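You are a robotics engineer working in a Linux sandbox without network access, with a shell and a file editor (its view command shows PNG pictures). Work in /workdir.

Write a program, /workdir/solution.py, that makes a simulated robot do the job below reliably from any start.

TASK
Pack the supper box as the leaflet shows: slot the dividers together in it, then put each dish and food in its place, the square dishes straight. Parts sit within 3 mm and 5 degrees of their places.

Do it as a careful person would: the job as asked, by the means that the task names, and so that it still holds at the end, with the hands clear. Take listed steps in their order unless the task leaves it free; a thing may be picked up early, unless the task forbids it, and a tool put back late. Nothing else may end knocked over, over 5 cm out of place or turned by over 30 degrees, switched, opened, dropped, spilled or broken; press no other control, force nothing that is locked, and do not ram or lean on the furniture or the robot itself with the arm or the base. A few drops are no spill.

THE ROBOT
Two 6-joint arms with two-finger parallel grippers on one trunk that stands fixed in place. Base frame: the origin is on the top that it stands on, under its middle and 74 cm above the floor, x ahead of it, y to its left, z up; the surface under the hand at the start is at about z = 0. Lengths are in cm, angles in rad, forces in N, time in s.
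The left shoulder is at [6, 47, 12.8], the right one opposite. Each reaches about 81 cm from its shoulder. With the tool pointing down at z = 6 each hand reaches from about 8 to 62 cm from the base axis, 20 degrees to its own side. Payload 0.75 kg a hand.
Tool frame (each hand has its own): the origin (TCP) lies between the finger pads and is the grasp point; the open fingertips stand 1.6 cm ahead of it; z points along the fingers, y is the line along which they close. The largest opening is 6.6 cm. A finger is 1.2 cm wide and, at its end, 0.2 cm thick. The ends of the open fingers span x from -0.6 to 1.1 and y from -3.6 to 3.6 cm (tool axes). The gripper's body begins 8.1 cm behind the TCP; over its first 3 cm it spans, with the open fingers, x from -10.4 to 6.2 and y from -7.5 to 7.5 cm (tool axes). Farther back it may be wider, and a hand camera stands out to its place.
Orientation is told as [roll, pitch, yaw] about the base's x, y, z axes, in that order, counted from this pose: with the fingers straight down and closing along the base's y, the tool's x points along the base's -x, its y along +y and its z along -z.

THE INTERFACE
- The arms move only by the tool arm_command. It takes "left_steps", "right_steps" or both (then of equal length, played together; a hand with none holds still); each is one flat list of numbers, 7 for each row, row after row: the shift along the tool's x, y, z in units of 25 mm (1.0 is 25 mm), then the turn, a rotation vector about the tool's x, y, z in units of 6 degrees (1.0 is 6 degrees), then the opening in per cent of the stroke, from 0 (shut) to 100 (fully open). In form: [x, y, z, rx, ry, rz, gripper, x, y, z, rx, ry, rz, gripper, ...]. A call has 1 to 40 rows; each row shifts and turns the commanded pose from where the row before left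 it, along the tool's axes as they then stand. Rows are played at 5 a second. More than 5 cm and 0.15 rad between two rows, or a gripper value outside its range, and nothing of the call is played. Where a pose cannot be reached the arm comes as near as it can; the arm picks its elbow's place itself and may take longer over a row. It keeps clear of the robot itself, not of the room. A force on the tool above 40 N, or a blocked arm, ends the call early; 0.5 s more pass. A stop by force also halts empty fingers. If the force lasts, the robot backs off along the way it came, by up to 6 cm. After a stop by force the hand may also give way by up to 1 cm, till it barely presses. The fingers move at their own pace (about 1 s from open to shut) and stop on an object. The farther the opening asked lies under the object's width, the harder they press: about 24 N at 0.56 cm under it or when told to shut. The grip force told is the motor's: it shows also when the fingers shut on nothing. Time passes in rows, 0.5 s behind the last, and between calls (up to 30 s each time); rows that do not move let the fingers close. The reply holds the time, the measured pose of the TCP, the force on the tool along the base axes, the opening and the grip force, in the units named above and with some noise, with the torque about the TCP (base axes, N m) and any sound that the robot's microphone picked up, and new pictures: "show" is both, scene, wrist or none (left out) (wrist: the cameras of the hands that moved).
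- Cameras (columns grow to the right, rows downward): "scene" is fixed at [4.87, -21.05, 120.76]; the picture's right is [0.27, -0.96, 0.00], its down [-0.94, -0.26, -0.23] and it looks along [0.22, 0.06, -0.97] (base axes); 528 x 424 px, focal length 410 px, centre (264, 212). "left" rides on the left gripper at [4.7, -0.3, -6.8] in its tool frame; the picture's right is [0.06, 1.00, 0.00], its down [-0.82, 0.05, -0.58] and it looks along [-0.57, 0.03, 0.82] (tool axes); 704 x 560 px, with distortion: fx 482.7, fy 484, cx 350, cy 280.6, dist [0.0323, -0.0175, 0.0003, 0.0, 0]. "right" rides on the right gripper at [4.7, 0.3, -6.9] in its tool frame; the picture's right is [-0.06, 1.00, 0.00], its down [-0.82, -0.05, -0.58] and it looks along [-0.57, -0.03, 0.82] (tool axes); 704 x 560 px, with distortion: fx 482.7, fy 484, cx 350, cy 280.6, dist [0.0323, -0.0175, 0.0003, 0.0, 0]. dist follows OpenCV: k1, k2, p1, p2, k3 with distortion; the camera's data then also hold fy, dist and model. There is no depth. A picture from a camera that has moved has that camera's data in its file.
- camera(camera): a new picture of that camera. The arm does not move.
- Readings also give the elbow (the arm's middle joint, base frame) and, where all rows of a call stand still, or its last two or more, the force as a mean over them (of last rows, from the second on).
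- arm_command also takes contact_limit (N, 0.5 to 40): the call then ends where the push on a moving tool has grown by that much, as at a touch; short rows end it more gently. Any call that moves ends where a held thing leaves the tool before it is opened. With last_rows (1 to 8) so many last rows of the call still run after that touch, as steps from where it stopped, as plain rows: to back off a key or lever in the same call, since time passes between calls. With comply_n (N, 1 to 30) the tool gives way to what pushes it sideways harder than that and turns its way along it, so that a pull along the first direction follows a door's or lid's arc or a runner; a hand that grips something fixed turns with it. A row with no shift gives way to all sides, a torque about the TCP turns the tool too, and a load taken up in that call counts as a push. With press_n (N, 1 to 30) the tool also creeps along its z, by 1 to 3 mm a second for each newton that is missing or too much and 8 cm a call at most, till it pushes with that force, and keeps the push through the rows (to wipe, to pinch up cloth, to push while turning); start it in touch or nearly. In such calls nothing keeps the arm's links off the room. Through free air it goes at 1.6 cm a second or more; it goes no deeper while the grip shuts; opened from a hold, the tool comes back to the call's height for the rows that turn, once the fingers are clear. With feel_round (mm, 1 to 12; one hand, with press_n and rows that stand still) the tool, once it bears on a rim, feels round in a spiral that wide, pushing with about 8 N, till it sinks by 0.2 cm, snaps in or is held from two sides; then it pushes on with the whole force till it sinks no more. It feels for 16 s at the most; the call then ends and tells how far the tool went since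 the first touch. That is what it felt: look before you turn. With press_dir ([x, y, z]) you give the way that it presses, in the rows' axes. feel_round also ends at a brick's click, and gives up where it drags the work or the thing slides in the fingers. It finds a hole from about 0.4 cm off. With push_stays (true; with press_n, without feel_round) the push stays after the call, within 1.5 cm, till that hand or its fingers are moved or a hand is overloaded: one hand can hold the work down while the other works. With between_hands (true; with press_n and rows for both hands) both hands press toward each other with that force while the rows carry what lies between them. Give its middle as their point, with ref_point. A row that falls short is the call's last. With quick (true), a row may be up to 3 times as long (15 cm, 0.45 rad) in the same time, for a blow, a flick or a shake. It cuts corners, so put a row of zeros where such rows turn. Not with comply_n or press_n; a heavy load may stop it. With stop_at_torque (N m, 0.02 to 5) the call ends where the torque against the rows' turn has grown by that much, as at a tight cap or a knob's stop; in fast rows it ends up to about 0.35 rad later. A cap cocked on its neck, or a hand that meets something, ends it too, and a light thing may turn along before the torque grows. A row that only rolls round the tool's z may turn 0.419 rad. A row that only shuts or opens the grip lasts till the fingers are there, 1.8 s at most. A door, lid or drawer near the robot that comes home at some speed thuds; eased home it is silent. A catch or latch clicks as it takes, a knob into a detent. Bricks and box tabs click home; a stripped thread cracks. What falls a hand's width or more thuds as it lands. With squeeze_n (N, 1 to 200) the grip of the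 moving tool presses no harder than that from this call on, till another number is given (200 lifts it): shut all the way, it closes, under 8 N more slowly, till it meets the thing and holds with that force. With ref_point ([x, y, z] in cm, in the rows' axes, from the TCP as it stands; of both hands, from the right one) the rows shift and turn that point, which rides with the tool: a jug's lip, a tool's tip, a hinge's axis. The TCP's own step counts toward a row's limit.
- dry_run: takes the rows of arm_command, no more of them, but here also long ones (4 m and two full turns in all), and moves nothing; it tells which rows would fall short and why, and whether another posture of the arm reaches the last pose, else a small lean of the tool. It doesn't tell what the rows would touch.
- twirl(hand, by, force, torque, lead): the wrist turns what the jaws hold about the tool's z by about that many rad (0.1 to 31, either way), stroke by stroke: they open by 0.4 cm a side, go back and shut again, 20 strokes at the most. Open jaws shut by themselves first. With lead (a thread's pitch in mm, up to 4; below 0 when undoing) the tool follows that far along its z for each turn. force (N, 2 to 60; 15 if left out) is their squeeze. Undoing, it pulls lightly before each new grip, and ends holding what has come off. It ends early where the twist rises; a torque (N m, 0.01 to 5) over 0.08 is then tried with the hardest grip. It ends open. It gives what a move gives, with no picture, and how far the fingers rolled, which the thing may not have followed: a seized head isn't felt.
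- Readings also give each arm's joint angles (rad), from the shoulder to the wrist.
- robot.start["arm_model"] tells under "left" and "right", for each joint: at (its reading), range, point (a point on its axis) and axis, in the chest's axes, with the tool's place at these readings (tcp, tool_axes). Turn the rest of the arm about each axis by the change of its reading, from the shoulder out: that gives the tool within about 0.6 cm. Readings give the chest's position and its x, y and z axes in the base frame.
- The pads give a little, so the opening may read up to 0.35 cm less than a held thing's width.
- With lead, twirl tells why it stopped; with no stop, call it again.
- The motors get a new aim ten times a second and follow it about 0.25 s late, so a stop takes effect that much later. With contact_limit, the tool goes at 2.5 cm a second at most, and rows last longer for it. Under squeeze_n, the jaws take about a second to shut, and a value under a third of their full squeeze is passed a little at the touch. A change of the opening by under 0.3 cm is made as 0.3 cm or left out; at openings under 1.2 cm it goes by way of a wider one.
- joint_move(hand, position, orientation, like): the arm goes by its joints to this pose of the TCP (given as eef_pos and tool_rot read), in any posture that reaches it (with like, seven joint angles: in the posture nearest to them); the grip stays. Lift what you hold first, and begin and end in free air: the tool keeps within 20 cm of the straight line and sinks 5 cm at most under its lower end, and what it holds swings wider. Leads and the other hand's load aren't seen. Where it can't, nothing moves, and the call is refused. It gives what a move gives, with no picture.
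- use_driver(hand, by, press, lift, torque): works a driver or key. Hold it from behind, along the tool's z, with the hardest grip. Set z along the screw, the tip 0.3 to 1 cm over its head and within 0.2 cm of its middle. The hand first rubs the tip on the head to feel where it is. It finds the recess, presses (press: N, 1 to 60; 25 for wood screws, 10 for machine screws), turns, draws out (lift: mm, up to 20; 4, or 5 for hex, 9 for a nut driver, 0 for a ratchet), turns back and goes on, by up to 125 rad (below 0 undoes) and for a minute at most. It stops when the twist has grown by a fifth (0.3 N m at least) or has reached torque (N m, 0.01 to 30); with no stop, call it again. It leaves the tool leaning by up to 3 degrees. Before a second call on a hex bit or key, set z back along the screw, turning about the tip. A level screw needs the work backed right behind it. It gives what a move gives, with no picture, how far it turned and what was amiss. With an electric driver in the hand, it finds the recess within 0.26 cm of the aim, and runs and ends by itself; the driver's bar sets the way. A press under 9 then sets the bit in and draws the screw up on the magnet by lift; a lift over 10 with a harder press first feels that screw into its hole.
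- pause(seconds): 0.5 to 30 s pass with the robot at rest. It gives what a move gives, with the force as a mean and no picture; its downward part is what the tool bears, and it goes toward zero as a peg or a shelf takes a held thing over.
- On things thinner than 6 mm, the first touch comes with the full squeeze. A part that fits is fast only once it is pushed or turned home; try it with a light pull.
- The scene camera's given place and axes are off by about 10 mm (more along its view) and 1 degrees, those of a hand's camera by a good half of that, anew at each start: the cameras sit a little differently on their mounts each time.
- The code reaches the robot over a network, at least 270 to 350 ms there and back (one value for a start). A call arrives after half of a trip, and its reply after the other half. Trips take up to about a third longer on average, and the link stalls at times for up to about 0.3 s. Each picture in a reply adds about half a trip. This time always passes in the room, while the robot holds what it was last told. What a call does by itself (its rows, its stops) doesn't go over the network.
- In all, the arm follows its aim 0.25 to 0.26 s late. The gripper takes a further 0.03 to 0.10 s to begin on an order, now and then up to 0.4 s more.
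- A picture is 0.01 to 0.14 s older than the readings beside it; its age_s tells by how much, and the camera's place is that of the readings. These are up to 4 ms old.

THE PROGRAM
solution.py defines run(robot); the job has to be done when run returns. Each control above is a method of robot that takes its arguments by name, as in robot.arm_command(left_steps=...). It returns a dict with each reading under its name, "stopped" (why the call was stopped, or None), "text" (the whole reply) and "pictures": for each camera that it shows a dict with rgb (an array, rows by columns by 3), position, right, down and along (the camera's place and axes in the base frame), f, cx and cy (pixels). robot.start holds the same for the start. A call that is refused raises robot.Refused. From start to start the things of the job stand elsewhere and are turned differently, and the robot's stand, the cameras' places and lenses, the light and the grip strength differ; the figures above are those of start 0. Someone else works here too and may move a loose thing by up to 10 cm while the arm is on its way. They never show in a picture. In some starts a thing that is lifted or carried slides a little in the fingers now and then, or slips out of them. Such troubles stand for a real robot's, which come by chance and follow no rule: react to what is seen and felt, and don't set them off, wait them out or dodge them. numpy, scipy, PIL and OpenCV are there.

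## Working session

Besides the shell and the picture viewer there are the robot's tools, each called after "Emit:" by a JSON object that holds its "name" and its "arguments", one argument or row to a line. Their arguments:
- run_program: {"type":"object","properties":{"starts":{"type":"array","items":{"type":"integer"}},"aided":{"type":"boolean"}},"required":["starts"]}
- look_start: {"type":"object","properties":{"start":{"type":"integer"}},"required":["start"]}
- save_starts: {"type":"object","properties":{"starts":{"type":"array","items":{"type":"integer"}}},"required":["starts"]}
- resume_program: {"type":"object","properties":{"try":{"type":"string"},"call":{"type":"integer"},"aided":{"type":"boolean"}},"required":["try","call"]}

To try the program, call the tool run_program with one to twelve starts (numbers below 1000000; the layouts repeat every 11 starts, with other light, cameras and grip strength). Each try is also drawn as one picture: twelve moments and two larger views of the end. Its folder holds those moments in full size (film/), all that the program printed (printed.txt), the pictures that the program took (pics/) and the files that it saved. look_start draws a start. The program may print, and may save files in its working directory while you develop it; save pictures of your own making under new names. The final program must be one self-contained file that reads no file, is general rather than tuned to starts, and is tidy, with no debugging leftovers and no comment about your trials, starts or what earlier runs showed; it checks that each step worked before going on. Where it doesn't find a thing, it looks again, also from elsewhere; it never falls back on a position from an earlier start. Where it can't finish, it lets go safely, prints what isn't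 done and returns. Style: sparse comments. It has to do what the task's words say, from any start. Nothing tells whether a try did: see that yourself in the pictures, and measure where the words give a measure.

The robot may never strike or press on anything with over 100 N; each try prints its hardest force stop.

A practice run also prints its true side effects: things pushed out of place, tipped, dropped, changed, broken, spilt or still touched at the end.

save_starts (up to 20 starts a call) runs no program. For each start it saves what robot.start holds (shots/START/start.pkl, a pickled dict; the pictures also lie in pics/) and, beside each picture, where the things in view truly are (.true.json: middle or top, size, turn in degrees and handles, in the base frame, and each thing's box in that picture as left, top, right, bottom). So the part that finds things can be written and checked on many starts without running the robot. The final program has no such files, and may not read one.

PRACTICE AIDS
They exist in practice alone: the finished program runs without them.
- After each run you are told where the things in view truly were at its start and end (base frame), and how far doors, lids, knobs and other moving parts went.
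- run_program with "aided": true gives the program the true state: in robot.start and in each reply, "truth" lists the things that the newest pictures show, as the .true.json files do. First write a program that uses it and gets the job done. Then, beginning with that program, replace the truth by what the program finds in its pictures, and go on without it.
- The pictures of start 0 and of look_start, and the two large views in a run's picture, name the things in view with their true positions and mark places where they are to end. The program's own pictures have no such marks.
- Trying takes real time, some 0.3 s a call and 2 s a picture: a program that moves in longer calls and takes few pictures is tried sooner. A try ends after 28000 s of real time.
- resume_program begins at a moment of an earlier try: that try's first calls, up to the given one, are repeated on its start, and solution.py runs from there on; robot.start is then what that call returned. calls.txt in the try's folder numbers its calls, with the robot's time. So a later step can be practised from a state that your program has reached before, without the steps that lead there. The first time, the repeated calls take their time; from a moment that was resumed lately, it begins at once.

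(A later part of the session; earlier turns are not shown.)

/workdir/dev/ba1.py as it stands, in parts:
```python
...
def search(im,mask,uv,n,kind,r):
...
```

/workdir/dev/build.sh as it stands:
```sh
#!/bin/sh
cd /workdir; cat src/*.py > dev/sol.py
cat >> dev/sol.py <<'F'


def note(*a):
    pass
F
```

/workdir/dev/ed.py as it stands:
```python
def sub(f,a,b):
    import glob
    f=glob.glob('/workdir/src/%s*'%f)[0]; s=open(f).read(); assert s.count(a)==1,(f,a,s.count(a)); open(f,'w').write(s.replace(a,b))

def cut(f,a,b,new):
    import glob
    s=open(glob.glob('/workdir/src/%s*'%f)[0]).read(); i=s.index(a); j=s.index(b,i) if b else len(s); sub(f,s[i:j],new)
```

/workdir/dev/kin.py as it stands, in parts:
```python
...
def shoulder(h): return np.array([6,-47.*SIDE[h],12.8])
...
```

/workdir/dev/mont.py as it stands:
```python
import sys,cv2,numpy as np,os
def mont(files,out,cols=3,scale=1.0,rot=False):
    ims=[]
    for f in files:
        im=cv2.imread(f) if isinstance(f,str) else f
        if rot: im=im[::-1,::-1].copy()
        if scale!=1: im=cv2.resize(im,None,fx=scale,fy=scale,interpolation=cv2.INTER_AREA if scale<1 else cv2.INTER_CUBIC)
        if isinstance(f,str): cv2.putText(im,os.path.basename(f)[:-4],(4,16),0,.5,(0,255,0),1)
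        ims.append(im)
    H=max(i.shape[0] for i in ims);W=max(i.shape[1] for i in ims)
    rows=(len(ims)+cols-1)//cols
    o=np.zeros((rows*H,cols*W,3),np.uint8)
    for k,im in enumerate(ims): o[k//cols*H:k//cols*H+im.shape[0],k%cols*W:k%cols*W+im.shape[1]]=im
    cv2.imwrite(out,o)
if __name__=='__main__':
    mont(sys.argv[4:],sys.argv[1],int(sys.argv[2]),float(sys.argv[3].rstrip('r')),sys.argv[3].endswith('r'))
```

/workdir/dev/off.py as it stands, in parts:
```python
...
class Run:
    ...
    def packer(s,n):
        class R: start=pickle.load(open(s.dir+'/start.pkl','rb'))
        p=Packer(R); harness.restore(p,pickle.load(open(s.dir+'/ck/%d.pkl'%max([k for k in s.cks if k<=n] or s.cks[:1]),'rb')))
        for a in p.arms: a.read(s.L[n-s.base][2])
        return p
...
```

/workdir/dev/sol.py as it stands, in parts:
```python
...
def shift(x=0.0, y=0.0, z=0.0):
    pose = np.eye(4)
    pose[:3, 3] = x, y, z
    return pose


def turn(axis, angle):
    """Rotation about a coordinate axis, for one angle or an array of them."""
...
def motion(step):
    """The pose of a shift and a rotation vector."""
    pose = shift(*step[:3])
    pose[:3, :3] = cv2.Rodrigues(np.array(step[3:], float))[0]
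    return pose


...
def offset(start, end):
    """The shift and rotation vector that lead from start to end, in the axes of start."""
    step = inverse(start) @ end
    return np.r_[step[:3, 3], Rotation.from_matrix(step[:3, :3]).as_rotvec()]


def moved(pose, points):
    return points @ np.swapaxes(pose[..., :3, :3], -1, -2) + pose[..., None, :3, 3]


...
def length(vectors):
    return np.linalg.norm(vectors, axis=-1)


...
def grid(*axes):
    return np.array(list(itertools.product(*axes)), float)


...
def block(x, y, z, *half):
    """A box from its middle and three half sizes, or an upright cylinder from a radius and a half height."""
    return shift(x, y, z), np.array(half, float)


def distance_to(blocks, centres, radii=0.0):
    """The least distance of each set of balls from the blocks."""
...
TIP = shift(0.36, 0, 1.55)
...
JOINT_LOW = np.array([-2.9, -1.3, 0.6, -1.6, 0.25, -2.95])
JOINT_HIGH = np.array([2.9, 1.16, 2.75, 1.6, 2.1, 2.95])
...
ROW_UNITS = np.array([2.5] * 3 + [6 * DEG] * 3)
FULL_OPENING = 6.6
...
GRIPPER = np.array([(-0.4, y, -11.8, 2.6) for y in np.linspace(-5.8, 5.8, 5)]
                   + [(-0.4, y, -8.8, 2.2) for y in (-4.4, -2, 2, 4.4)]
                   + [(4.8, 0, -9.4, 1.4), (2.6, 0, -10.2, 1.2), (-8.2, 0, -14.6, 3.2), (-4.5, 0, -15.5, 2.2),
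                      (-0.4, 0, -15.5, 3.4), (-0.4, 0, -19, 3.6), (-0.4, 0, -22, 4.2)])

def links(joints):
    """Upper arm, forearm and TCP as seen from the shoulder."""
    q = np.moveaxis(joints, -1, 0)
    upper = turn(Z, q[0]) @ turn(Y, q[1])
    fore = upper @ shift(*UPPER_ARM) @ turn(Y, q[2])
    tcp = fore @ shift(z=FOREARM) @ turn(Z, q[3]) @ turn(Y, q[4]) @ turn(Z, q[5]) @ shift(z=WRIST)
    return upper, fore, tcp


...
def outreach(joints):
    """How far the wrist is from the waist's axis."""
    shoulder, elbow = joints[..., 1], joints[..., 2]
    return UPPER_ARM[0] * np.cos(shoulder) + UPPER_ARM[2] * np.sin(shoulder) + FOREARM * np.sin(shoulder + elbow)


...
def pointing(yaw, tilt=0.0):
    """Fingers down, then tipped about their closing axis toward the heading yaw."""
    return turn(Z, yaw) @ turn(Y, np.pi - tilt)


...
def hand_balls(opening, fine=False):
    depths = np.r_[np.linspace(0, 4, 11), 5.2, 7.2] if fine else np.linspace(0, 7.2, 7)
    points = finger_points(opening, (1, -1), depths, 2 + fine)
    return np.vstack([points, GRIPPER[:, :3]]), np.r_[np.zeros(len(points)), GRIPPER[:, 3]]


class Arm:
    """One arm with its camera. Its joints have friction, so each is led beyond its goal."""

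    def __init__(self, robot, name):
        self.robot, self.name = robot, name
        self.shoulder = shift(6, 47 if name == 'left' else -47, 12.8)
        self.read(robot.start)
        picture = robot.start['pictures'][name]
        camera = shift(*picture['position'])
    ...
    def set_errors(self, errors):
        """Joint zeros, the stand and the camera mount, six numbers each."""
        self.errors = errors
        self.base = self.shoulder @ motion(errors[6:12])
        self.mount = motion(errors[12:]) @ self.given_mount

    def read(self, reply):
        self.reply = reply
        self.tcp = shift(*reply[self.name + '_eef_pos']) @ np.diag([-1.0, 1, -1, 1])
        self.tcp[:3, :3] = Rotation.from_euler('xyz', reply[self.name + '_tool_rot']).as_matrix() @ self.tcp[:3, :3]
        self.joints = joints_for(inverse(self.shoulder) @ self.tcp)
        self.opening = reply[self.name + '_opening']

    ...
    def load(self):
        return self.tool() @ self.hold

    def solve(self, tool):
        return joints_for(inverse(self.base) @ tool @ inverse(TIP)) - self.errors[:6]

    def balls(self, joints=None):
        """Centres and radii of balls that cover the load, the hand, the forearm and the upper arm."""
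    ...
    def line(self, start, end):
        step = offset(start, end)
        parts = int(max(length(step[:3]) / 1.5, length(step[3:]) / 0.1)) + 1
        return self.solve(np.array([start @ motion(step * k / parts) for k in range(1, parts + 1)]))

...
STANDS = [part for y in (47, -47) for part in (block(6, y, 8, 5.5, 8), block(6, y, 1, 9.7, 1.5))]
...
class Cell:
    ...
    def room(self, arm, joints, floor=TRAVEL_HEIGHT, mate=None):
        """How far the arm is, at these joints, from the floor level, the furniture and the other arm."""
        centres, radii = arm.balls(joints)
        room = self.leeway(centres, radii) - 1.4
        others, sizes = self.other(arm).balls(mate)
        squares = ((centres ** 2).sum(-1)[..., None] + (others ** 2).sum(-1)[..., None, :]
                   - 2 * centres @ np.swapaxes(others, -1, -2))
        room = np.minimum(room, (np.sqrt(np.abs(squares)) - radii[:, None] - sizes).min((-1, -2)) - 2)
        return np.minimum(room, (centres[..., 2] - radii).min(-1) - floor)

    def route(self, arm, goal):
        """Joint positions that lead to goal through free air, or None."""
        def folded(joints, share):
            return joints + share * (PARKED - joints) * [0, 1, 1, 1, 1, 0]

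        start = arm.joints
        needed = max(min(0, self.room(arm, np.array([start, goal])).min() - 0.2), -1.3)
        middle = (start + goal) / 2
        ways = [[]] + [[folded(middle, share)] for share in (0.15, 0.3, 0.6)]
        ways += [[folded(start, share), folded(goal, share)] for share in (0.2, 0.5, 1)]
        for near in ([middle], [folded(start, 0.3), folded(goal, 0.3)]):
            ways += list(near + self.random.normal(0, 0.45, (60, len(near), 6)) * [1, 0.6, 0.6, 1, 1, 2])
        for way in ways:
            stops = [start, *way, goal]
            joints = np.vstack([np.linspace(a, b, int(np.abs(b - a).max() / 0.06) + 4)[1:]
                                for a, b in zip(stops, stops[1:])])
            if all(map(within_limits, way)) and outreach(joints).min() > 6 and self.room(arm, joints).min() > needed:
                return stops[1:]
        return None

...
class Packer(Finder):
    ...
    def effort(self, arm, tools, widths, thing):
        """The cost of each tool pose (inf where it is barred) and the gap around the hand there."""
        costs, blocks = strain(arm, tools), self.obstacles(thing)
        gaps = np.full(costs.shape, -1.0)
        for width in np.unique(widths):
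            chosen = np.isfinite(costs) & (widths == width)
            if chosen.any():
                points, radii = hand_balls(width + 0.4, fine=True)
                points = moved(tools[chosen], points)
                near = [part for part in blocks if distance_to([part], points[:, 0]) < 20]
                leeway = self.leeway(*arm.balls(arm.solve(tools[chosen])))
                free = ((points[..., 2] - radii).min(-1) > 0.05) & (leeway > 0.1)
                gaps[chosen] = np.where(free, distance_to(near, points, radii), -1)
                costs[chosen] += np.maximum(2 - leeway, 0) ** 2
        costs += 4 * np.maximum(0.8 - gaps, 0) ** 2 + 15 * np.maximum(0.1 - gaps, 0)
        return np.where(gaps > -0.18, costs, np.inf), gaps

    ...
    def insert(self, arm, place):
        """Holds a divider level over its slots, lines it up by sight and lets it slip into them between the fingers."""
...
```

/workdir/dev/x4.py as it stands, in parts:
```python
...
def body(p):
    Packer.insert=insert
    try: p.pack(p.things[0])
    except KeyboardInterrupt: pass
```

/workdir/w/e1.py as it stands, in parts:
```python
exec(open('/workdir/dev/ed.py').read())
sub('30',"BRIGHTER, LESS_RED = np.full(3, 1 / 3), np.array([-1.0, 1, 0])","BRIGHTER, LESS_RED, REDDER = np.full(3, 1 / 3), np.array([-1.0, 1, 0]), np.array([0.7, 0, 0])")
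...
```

```bash
cd /workdir; cat > w/t4.py <<'E'
exec(open('/workdir/dev/off.py').read())
out=pickle.load(open('w/oor.pk','rb'))
R=Run('047_start60'); p=R.packer(5)
for a in p.arms: a.set_errors(np.zeros(18))
def near(arm):
    c,r=arm.balls(); c,r=c[:-6],r[:-6]; d=np.array([distance_to(STANDS,c[k:k+1],r[k]) for k in range(len(c))]); k=d.argmin()
    return d[k],k-(len(c)-6-len(GRIPPER)),c[k]-[6,-47,0],r[k]
for d,k,arm,r,a in out:
    if 'body' not in r['text']: continue
    A=p.arms[arm=='right']; A.read(r); print(d[5:],k,A.opening,*near(A),A.joints)
ok=[]
for d in sorted(glob.glob('runs/039*')+glob.glob('runs/047*')+glob.glob('runs/029*')):
    L=load(d+'/rec.pkl')
    for k,(f,a,r) in enumerate(L):
        if 'out of reach' in r.get('text','') or 'right_steps' not in (a or {}): continue
        A=p.arms[1]; A.read(r); c,rad=A.balls()
        if distance_to(STANDS,c[:-6],rad[:-6])<2.2: ok.append((*near(A),d[5:],k))
ok.sort(key=first)
for o in ok[:40]: print('ok %.2f'%o[0],*o[1:])
E
time python3 w/t4.py | cut -c1-200
```

```text
025_start38 83 6.61 1.9397198826783697 -7 [ 1.71  7.24 13.59] 0.0 [ 1.62 -0.1   2.36 -0.07  1.78  1.15]
029_start49 729 4.9 4.689508743077493 -35 [-3.21  9.67 10.29] 0.0 [ 2.24  0.1   2.32 -0.3   1.86  0.48]
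029_start49 739 4.9 4.009333130274892 -34 [ 8.72 10.24  3.92] 0.0 [ 0.78 -0.42  2.65  0.02  0.92 -0.96]
029_start49 746 5.28 3.975772993116085 0 [ 6.16 10.39 16.06] 2.6 [ 0.76 -0.48  2.63  0.    1.01  2.18]
029_start49 756 4.9 3.9980680227315544 -34 [ 8.59 10.28  4.02] 0.0 [ 0.79 -0.42  2.65  0.01  0.93 -0.95]
029_start49 766 4.9 3.9878111020603058 -34 [ 8.65 10.18  4.08] 0.0 [ 0.79 -0.43  2.65  0.01  0.93 -0.95]
039_start60 670 6.61 4.580942052253931 9 [10.71  3.79 17.2 ] 1.4 [ 0.6  -0.44  2.53 -0.14  1.29 -0.22]
047_start58 353 6.56 3.799903512800956 -30 [ 3.14  8.75 14.14] 0.0 [ 1.32 -0.29  2.49 -0.4   1.57 -0.09]
047_start60 67 6.61 5.038250908475144 -33 [4.18 9.67 9.79] 0.0 [ 1.56 -0.25  2.49 -0.45  1.59  0.3 ]
real	0m10.750s
user	0m6.139s
sys	0m1.429s
```

```bash
cd /workdir; cat > solution.py <<'E'
import sys; sys.path.insert(0,'/workdir/dev'); import sol, pickle, re
from sol import *
def run(robot):
    arm=Arm(robot,'right'); rng=np.random.default_rng(int(robot.start['right_eef_pos'][0]*100)); out=[]
    while len(out)<260:
        az=rng.uniform(-.6,2.2); z=rng.choice([rng.uniform(0,8),rng.uniform(0,26)]); q6=rng.uniform(-3,3)
        R=turn(Z,az)@motion([0,0,0,rng.normal(0,.3),rng.normal(.25,.4),0])@pointing(0)@turn(Z,q6)
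        rs=np.arange(27,5,-.7); T=np.array([shift(6+r*np.cos(az),-47+r*np.sin(az),z)@R for r in rs]); J=arm.solve(T)
        ok=((J>JOINT_LOW)&(J<JOINT_HIGH+[0,0,.15,0,0,0])).all(1); n=len(ok) if ok.all() else ok.argmin()
        if n<15: continue
        J=np.vstack([np.linspace(arm.joints,J[0],9)[1:-1],J[:n]]); aim=arm.tcp; steps=[]; op=float(rng.choice([20,100]))
        for j in J:
            row=np.round(offset(aim,arm.shoulder@links(j)[2])/ROW_UNITS,4); aim=aim@motion(row*ROW_UNITS); steps+=[*row.tolist(),op]
        try: r=robot.dry_run(right_steps=steps); t=r['text']
        except robot.Refused as e: t='REFUSED %s'%e
        out.append((J,op,t))
    pickle.dump(out,open('dry.pk','wb')); print(out[0][2][:600]); print(out[1][2][:600])
E
```

```text
(no output)
```

Emit:
{"name": "run_program", "arguments": {
  "starts": [55,56],
  "aided": true
}}

```text
start 55: the program ran to its end; ended at 84 s after 260 calls; force stops 0; side effects: none; picture: runs/048_start55/film.png
truly, at the start (base frame, cm): lacquer supper box middle [37.7, -15.2, 2.2], turned -67.0 degrees; long divider middle [43.3, 18.2, 2.4], turned -99.0 degrees; short divider middle [34.5, 19.6, 2.4], turned -99.0 degrees; short divider middle [38.9, 18.9, 2.4], turned -99.0 degrees; little blue bowl middle [11.2, 3.5, 1.3], turned -157.0 degrees; square white dish middle [3.3, 16.6, 0.9], turned 41.0 degrees; square green dish middle [17.5, 17.6, 0.9], turned -172.0 degrees; simmered radish round middle [49.9, -35.9, 1.6], turned -104.0 degrees; grilled salmon piece middle [47.9, -42.1, 1.2], turned 10.0 degrees; rolled omelette slice middle [29.3, -63.6, 1.2], turned 1.0 degrees; moulded rice cake middle [20.5, -58.0, 1.9], turned 84.0 degrees; lidded soy pot middle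 [35.1, -45.0, 3.7], turned 158.0 degrees; pink bean sweet middle [42.5, -61.2, 1.6], turned -164.0 degrees; divider rack middle [38.9, 18.9, 0.8], turned -99.0 degrees; food board middle [32.4, -46.0, 0.6], turned -90.0 degrees; leaflet middle [65.6, -13.1, 13.3], turned -90.0 degrees
truly, at the end (base frame, cm): lacquer supper box middle [37.7, -15.2, 2.2], turned -67.0 degrees; long divider middle [43.3, 18.2, 2.4], turned -99.0 degrees; short divider middle [34.5, 19.6, 2.4], turned -99.0 degrees; short divider middle [38.9, 18.9, 2.4], turned -99.0 degrees; little blue bowl middle [11.2, 3.5, 1.3], turned -157.0 degrees; square white dish middle [3.3, 16.6, 0.9], turned 41.0 degrees; square green dish middle [17.5, 17.6, 0.9], turned -172.0 degrees; simmered radish round middle [49.9, -35.9, 1.6], turned -104.0 degrees; grilled salmon piece middle [47.9, -42.1, 1.2], turned 10.0 degrees; rolled omelette slice middle [29.3, -63.6, 1.2], turned 1.0 degrees; moulded rice cake middle [20.5, -58.0, 1.9], turned 84.0 degrees; lidded soy pot middle [35.1, -45.0, 3.7], turned 158.0 degrees; pink bean sweet middle [42.5, -61.2, 1.6], turned -164.0 degrees; divider rack middle [38.9, 18.9, 0.8], turned -99.0 degrees; food board middle [32.4, -46.0, 0.6], turned -90.0 degrees; leaflet middle [65.6, -13.1, 13.3], turned -90.0 degrees
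right hand would fall short: row 22, 23, 24, 25, 26, 27, 28, 29, 30, 31, 32, 33, 34, 35 (row 22: the arm would meet the robot's body; short by 0.9 cm and 0.0 rad; no clear posture reaches the last pose from here)
every row is in reach

start 56: the program ran to its end; ended at 84 s after 260 calls; force stops 0; side effects: none; picture: runs/048_start56/film.png
truly, at the start (base frame, cm): lacquer supper box middle [41.9, 1.3, 2.2], turned 91.0 degrees; long divider middle [49.5, 31.8, 2.4], turned -110.0 degrees; short divider middle [41.0, 34.9, 2.4], turned -110.0 degrees; short divider middle [45.3, 33.3, 2.4], turned -110.0 degrees; little blue bowl middle [24.4, 20.2, 1.3], turned 7.0 degrees; square white dish middle [11.6, 18.5, 0.9], turned 17.0 degrees; square green dish middle [19.0, 37.7, 0.9], turned -124.0 degrees; simmered radish round middle [41.7, -46.1, 1.6], turned 33.0 degrees; grilled salmon piece middle [26.3, -26.1, 1.2], turned 135.0 degrees; rolled omelette slice middle [49.4, -29.5, 1.2], turned -7.0 degrees; moulded rice cake middle [25.2, -42.6, 1.9], turned -141.0 degrees; lidded soy pot middle [33.3, -21.4, 3.7], turned 54.0 degrees; pink bean sweet middle [24.8, -34.1, 1.6], turned 8.0 degrees; divider rack middle [45.3, 33.3, 0.8], turned -110.0 degrees; food board middle [37.4, -31.0, 0.6], turned -90.0 degrees; leaflet middle [67.0, 5.3, 13.3], turned -91.0 degrees
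truly, at the end (base frame, cm): lacquer supper box middle [41.9, 1.3, 2.2], turned 91.0 degrees; long divider middle [49.5, 31.8, 2.4], turned -110.0 degrees; short divider middle [41.0, 34.9, 2.4], turned -110.0 degrees; short divider middle [45.3, 33.3, 2.4], turned -110.0 degrees; little blue bowl middle [24.4, 20.2, 1.3], turned 7.0 degrees; square white dish middle [11.6, 18.5, 0.9], turned 17.0 degrees; square green dish middle [19.0, 37.7, 0.9], turned -124.0 degrees; simmered radish round middle [41.7, -46.1, 1.6], turned 33.0 degrees; grilled salmon piece middle [26.3, -26.1, 1.2], turned 135.0 degrees; rolled omelette slice middle [49.4, -29.5, 1.2], turned -7.0 degrees; moulded rice cake middle [25.2, -42.6, 1.9], turned -141.0 degrees; lidded soy pot middle [33.3, -21.4, 3.7], turned 54.0 degrees; pink bean sweet middle [24.8, -34.1, 1.6], turned 8.0 degrees; divider rack middle [45.3, 33.3, 0.8], turned -110.0 degrees; food board middle [37.4, -31.0, 0.6], turned -90.0 degrees; leaflet middle [67.0, 5.3, 13.3], turned -91.0 degrees
every row is in reach
right hand would fall short: row 39 (row 39: the arm would meet the robot's body; short by 0.4 cm and 0.0 rad; no clear posture reaches the last pose from here)
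```

```bash
cd /workdir; cat > w/t5.py <<'E'
exec(open('/workdir/dev/off.py').read())
import re, collections
R=Run('047_start60'); p=R.packer(5); A=p.arms[1]; A.set_errors(np.zeros(18))
D=[x for s in (55,56) for x in pickle.load(open('runs/048_start%d/dry.pk'%s,'rb'))]
C=collections.Counter(); bad=[]; good=[]
for J,op,t in D:
    m=re.search(r'\(row (\d+): ([^;]*);',t)
    if not m: C[t[:30]]+=1; good+=[(j,op) for j in J[7:]]; continue
    C[m[2]]+=1; k=int(m[1])-1
    if k>8: good+=[(j,op) for j in J[7:k]]
    if 'body' in m[2] and k>8: bad.append((J[k],op))
print(C,len(good),len(bad)); pickle.dump((good,bad),open('w/body.pk','wb'))
import matplotlib; matplotlib.use('Agg'); import matplotlib.pyplot as P
f,ax=P.subplots(2,3,figsize=(16,10))
def pt(j,z): return moved(links(j)[2],np.array([[0,0,z]]))[0]+[0,0,12.8]
for a,z in zip(ax[0],(0,-10,-20)):
    G=np.array([pt(j,z) for j,o in good]); B=np.array([pt(j,z) for j,o in bad])
    a.plot(length(G[:,:2]),G[:,2],'g.',ms=1); a.plot(length(B[:,:2]),B[:,2],'r.'); a.set_title(str(z)); a.grid()
def dd(j,o):
    A.opening=o*.066; c,r=A.balls(j); return distance_to(STANDS,c[:-6],r[:-6])
db=np.array([dd(*b) for b in bad]); dg=np.array([dd(*b) for b in good]); Jb=np.array([j for j,o in bad]); Jg=np.array([j for j,o in good])
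for a,k in zip(ax[1],(0,2,5)): a.plot(Jg[:,k],dg,'g.',ms=1); a.plot(Jb[:,k],db,'r.'); a.set_title('q%d'%(k+1)); a.grid()
P.tight_layout(); P.savefig('w/a.png',dpi=70)
E
python3 w/t5.py
```

```text
Counter({"the arm would meet the robot's body": 408, 'every row is in reach': 110, 'the arm would meet the other arm': 1, "the arm can't take that pose from this posture": 1}) 11157 386Traceback (most recent call last):
  File "/workdir/w/t5.py", line 13, in <module>
    import matplotlib; matplotlib.use('Agg'); import matplotlib.pyplot as P
    ^^^^^^^^^^^^^^^^^
ModuleNotFoundError: No module named 'matplotlib'
```

View /workdir/w/a.png

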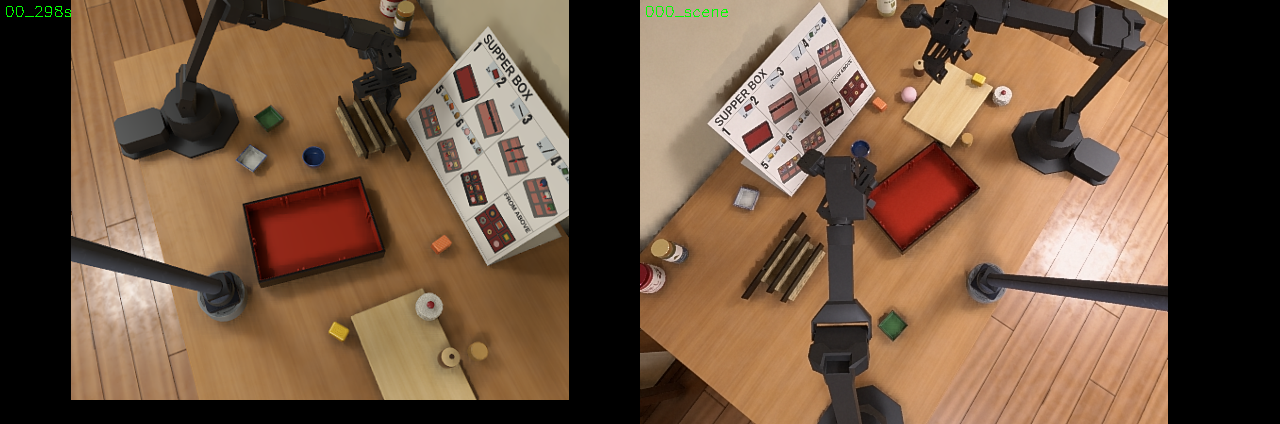

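```bash
cd /workdir; cat > dev/plot.py <<'E'
import cv2, numpy as np
def scatter(sets,title,size=(420,380)):
    P=np.vstack([np.c_[x,y] for x,y,_,_ in sets]); lo,hi=P.min(0),P.max(0); im=np.full((size[1],size[0],3),255,np.uint8)
    f=lambda x,y:(int(30+(x-lo[0])/(hi[0]-lo[0])*(size[0]-40)),int(size[1]-20-(y-lo[1])/(hi[1]-lo[1])*(size[1]-40)))
    for k in (0,1):
        st=min((1,2,5,10,20,50,.5,.2,.1),key=lambda s:abs(np.log((hi[k]-lo[k])/s/7)))
        for v in np.arange(np.ceil(lo[k]/st)*st,hi[k],st):
            a,b=(f(v,lo[1]),f(v,hi[1])) if k==0 else (f(lo[0],v),f(hi[0],v)); cv2.line(im,a,b,(220,220,220)); cv2.putText(im,'%g'%round(v,3),(a[0]-6,a[1]+14) if k==0 else (2,a[1]+4),0,.38,(0,0,0))
    for x,y,c,r in sets:
        for a,b in zip(x,y): cv2.circle(im,f(a,b),r,c,-1)
    cv2.putText(im,title,(40,14),0,.5,(0,0,0)); return im
E
python3 - <<'E'
exec(open('/workdir/dev/off.py').read())
from plot import scatter
R=Run('047_start60'); p=R.packer(5); A=p.arms[1]; A.set_errors(np.zeros(18))
good,bad=pickle.load(open('w/body.pk','rb')); ims=[]
def pt(j,z): return moved(links(j)[2],np.array([[0,0,z]]))[0]+[0,0,12.8]
for z in (0,-10,-20):
    G=np.array([pt(j,z) for j,o in good]); B=np.array([pt(j,z) for j,o in bad])
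    ims.append(scatter([(length(G[:,:2]),G[:,2],(0,160,0),0),(length(B[:,:2]),B[:,2],(0,0,255),2)],'r,z at %d'%z))
def dd(j,o):
    A.opening=o*.066; c,r=A.balls(j); return distance_to(STANDS,c[:-6],r[:-6])
db=np.array([dd(*b) for b in bad]); dg=np.array([dd(*b) for b in good]); Jb=np.array([j for j,o in bad]); Jg=np.array([j for j,o in good])
for k in (0,2,5): ims.append(scatter([(Jg[:,k],dg,(0,160,0),0),(Jb[:,k],db,(0,0,255),2)],'dist vs q%d'%(k+1)))
cv2.imwrite('w/a.png',np.vstack([np.hstack(ims[:3]),np.hstack(ims[3:])]))
E
```

```text
(no output)
```

View /workdir/w/a.png

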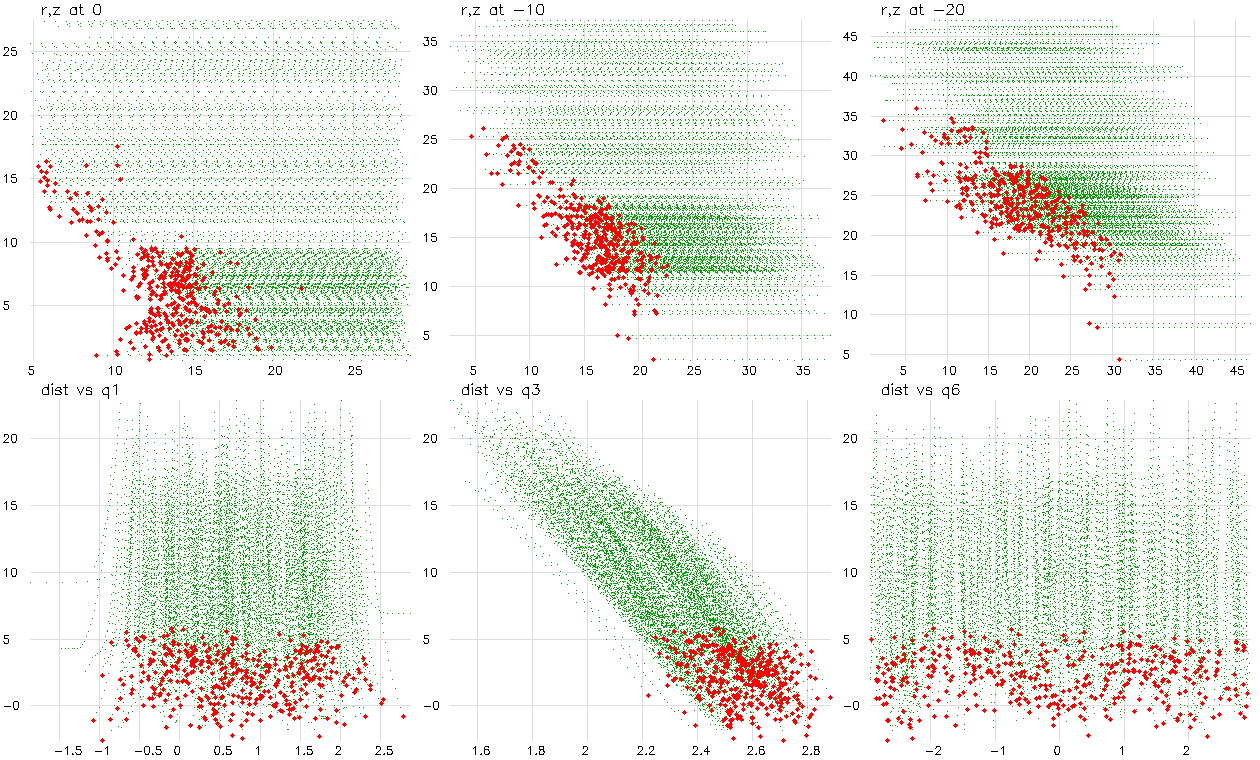

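```bash
cd /workdir; cat > w/t6.py <<'E'
exec(open('/workdir/dev/off.py').read())
from scipy.optimize import minimize
R=Run('047_start60'); p=R.packer(5); A=p.arms[1]; A.set_errors(np.zeros(18))
good,bad=pickle.load(open('w/body.pk','rb'))
def balls(S,mode):
    C=[]
    for j,o in S:
        A.opening=o*.066 if mode is None else mode; c,r=A.balls(j); C.append(c[:-6])
    return np.array(C),r[:-6]
for mode in (None,6.6,1):
  B,r=balls(bad,mode)
  for name,x0,mk in (('cyl',[12,11],lambda x:[block(6,-47,0,x[0],x[1])]),('box',[11,11,11,0],lambda x:[block(6+x[3],-47,0,*x[:3])]),
      ('cyl2',[12,10,5,16],lambda x:[block(6,-47,0,x[0],x[1]),block(6,-47,0,x[2],x[3])]),
      ('box2',[11,11,8,0,5,14],lambda x:[block(6+x[3],-47,0,*x[:3]),block(6,-47,0,x[4],x[5])])):
    def f(x): d=distance_to(mk(x),B,r); return np.abs(d+.35).mean()
    o=minimize(f,x0,method='Nelder-Mead',options=dict(maxfev=250)); d=distance_to(mk(o.x),B,r)
    print(mode,name,o.x,'%.2f'%o.fun,np.percentile(d,[0,2,10,50,90,98,100]))
E
time python3 w/t6.py
```

```text
None cyl [10.97 10.42] 0.83 [-3.59 -2.14 -1.27 -0.38  1.41  2.79  4.37]
None box [10.24  9.43 10.81  0.  ] 0.97 [-3.67 -2.48 -1.75 -0.37  1.47  2.67  3.99]
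None cyl2 [11.2   9.34  5.1  15.61] 0.68 [-3.82 -2.01 -1.25 -0.36  1.05  1.79  2.42]
None box2 [10.53  9.85  9.04 -0.    5.04 15.47] 0.83 [-3.96 -2.44 -1.72 -0.37  0.99  2.14  3.01]
6.6 cyl [10.81  9.98] 0.56 [-3.43 -1.48 -1.09 -0.35  0.39  2.32  4.81]
6.6 box [ 9.98  9.23 10.33  0.  ] 0.75 [-3.42 -2.09 -1.5  -0.35  0.82  1.98  4.47]
6.6 cyl2 [11.    8.95  5.63 14.47] 0.40 [-3.63 -1.66 -1.1  -0.35  0.16  0.53  1.45]
6.6 box2 [10.29  9.4   8.98  0.    5.76 14.51] 0.59 [-3.72 -2.29 -1.49 -0.35  0.57  1.06  1.33]
1 cyl [11.53 11.02] 0.97 [-4.41 -2.86 -1.68 -0.37  1.24  2.49  4.67]
1 box [11.06 10.06 10.89  0.  ] 1.07 [-4.79 -3.18 -2.19 -0.36  1.24  2.64  4.8 ]
1 cyl2 [12.15  9.04  5.19 17.09] 0.81 [-5.04 -2.49 -1.78 -0.36  0.87  1.34  1.79]
1 box2 [11.63 11.06  8.44 -0.    5.18 17.14] 0.90 [-5.8  -3.29 -2.1  -0.37  0.95  1.61  2.24]
real	0m7.839s
user	0m7.455s
sys	0m0.360s
```

```bash
cd /workdir; cat > w/e2.py <<'E'
exec(open('/workdir/dev/ed.py').read())
sub('20',"\n\n\ndef links(joints):","""
# The robot keeps its hand, taken as wide open, out of these zones under the shoulder.
KEEP_OUT = [block(0, 0, -12.8, 11.3, 9.3), block(0, 0, -12.8, 6.2, 15)]


def links(joints):""")
sub('20',"class Arm:",'''def reserve(joints):
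    points, radii = hand_balls(FULL_OPENING)
    return distance_to(KEEP_OUT, moved(links(joints)[2] @ TIP, points), radii)


class Arm:''')
sub('60',"        room = self.leeway(centres, radii) - 1.4\n","        room = np.minimum(self.leeway(centres, radii), reserve(joints)) - 1.4\n")
sub('60',"""        needed = max(min(0, self.room(arm, np.array([start, goal])).min() - 0.2), -1.3)
""","""        rooms = self.room(arm, np.array([start, goal])) - 0.2
""")
sub('60',"""            if all(map(within_limits, way)) and outreach(joints).min() > 6 and self.room(arm, joints).min() > needed:
""","""            needed = np.minimum(np.clip(rooms.min(), -1.3, 0), rooms[0] + 8 * np.abs(joints - start).max(1))
            if all(map(within_limits, way)) and outreach(joints).min() > 6 and (self.room(arm, joints) > needed).all():
""")
sub('80',"""                leeway = self.leeway(*arm.balls(arm.solve(tools[chosen])))
""","""                joints = arm.solve(tools[chosen])
                leeway = np.minimum(self.leeway(*arm.balls(joints)), reserve(joints) - 0.3)
""")
E
python3 w/e2.py; sh dev/build.sh; for s in 60 63 64; do echo == $s; awk '/miss rice/{f=1} f' runs/039_start$s/log.txt | grep -vE " (swing|anchor|settle|step) " | head -14 | cut -c1-190; done; ls runs/039_start60/ov | tail -20
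```

```text
== 60
785 t1913 r1819 miss rice cake [ 6.43 -6.35 -0.63] [ 0.28 0.33 -5.67] 0
785 t1913 r1819 choose rice cake inf 0.36 right 0.43 [ 0. -0. -0.4] 5.25
790 t1924 r1826 take rice cake 0.30 0.29 <46.19 -27.47 1.89 y10.7 t0.7> [ 0.12 0.05 0.03 -0.01 0. 0.11] TRUE d[-0.69 -2.99 0.01] y0.0 t0
790 t1924 r1826 PRINT Packing the rice cake: the rice cake was not where it had been.
795 t1933 r1836 examine rice cake 0.92 <46.10 -30.52 1.86 y2.2 t0.2> TRUE d[-0.04 -0.02 0.04] y0.0 t0
795 t1933 r1836 miss rice cake [ 8.14 -7.45 -0.63] [-0.07 0.21 7.15] 0
795 t1933 r1836 choose rice cake inf 0.36 right 0.22 [ 0. -0. -0.4] 5.25
800 t1946 r1843 take rice cake 0.74 1.00 <46.10 -30.56 1.81 y3.1 t0.4> [ 0. -0.04 -0.05 -0.01 -0.01 0.02] TRUE d[-0.04 0.02 0.09] y0.0 t0
803 t1952 r1847 gripped 4.82 5.25 [0.08 0.06 0.18 0. 0. 0. ]
804 t1956 r1850 deliver rice cake right 0.35 0.51
804 t1956 r1850 vantage [0. 0.] 16 16
808 t1967 r1860 gauge rice cake 0.57 <38.64 -23.11 9.07 y158.6 t1.1> [-0.01 -0.02 0.16] [-0.5 -0.17 -1.69] TRUE d[-0.03 0.04 0.03] y0.0 t1
811 t1973 r1866 put [-0.05 -0.03 0.05 -0. -0. 0.01]
817 t1986 r1876 examine rice cake 0.89 <38.73 -22.49 2.53 y175.5 t0.3> TRUE d[ 0.08 -0.03 -0.03] y0.0 t0
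== 63
684 t1720 r1722 miss rice cake [33.94 -1.38 0.65] [-0.02 0.04 7.44] 0
684 t1720 r1723 choose rice cake 6.29 0.43 right 0.05 [ 0. -0. -0.4] 5.25
690 t1736 r1732 take rice cake 0.70 1.00 <40.09 -17.80 3.13 y-27.7 t0.5> [-0.01 0.01 -0.01 -0. -0.01 0.03] TRUE d[ 0.02 0.02 -0.03] y0.0 t0
693 t1744 r1736 gripped 4.76 5.25 [ 0.08 0.11 0.23 -0. -0. 0. ]
694 t1747 r1739 deliver rice cake right 0.52 0.49
694 t1747 r1739 vantage [0. 0.] 16 16
698 t1756 r1748 gauge rice cake 0.61 <14.51 3.20 8.74 y51.0 t3.0> [-0.06 -0.01 0.06] [-0.65 -0.41 -2.04] TRUE d[-0.08 0. 0.06] y0.0 t2
701 t1763 r1754 put [-0. 0.01 0.01 -0. -0. -0. ]
708 t1782 r1767 examine rice cake 0.85 <13.66 3.55 2.53 y60.7 t0.5> TRUE d[ 0.08 0.04 -0.03] y0.0 t0
708 t1782 r1767 miss rice cake [-0.13 0.06 0.04] [-0.34 0.34 -7.42] 1
712 t1794 r1776 examine green dish 0.15 <33.47 13.15 4.05 y91.9 t90.4> TRUE d[-2.41 0.43 -2.55] y-8.8 t0
730 t1851 r1823 examine green dish 0.55 <33.53 10.76 0.88 y83.0 t179.9> TRUE d[-0.08 0.41 0.62] y0.1 t0
734 t1860 r1831 examine green dish 0.15 <32.86 10.77 4.01 y167.9 t89.7> TRUE d[-0.34 0.07 -2.51] y5.2 t0
742 t1881 r1850 examine green dish 0.24 <33.59 8.76 0.94 y-7.5 t179.9> TRUE d[-0.65 1.8 0.56] y0.6 t0
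== 64
954 t2382 r2365 miss rice cake [ 15.92 -17.51 0.71] [-0.35 -0.1 1.5 ] 0
954 t2382 r2366 choose rice cake inf 0.28 right 0.36 [-0. 0. -0.4] 5.25
959 t2392 r2372 take rice cake 0.65 1.00 <43.05 -24.56 3.21 y-12.1 t0.9> [ 0.01 -0.01 0.01 0. -0.01 -0.1 ] TRUE d[-0.17 -0.04 -0.11] y0.0 t0
962 t2400 r2377 gripped 4.56 5.25 [-0.05 0.06 0.25 -0. -0. 0.01]
963 t2402 r2380 deliver rice cake right 0.49 0.47
963 t2402 r2380 vantage [0. 0.] 16 16
967 t2411 r2388 gauge rice cake 0.55 <29.59 -5.56 9.31 y-82.0 t2.2> [ 0.08 -0.01 0.04] [-0.12 -0.84 0.82] TRUE d[-0.03 -0.09 -0.01] y0.0 t2
970 t2418 r2394 put [-0.03 -0.03 0.02 -0. 0. -0. ]
976 t2430 r2404 examine rice cake 0.83 <29.62 -4.98 2.50 y-92.0 t0.3> TRUE d[-0.13 -0.03 -0. ] y0.0 t0
976 t2430 r2404 miss rice cake [ 0.01 -0.11 0.01] [0.29 0.17 6.07] 1
981 t2445 r2416 examine green dish 0.42 <47.34 4.32 0.95 y7.0 t0.2> TRUE d[-0.12 2.15 0.55] y-1.1 t0
981 t2445 r2416 miss green dish [ 0.15 -2.19 -0.54] [ 0.02 -0.15 0.09] 2
981 t2445 r2416 choose green dish inf inf left 0.15 [0. 0. 0.3] 5.60
981 t2445 r2416 PRINT Packing the green dish: the green dish is out of reach.
776_gauge.jpg
785_examine.jpg
790_take.jpg
795_examine.jpg
800_take.jpg
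808_gauge.jpg
817_examine.jpg
821_examine.jpg
829_examine.jpg
843_examine.jpg
847_examine.jpg
855_examine.jpg
887_examine.jpg
901_examine.jpg
933_examine.jpg
965_examine.jpg
969_examine.jpg
975_take.jpg
985_gauge.jpg
996_examine.jpg
```

```bash
cd /workdir; python3 - <<'E'
import sys; sys.path.insert(0,'dev')
from mont import mont
import cv2
ims=[cv2.imread(f) for f in ('runs/039_start60/ov/821_examine.jpg','runs/039_start64/ov/981_examine.jpg')]
print([i.shape for i in ims])
import numpy as np
cv2.imwrite('w/a.jpg',np.vstack(ims))
E
```

```text
[(560, 1408, 3), (560, 1408, 3)]
```

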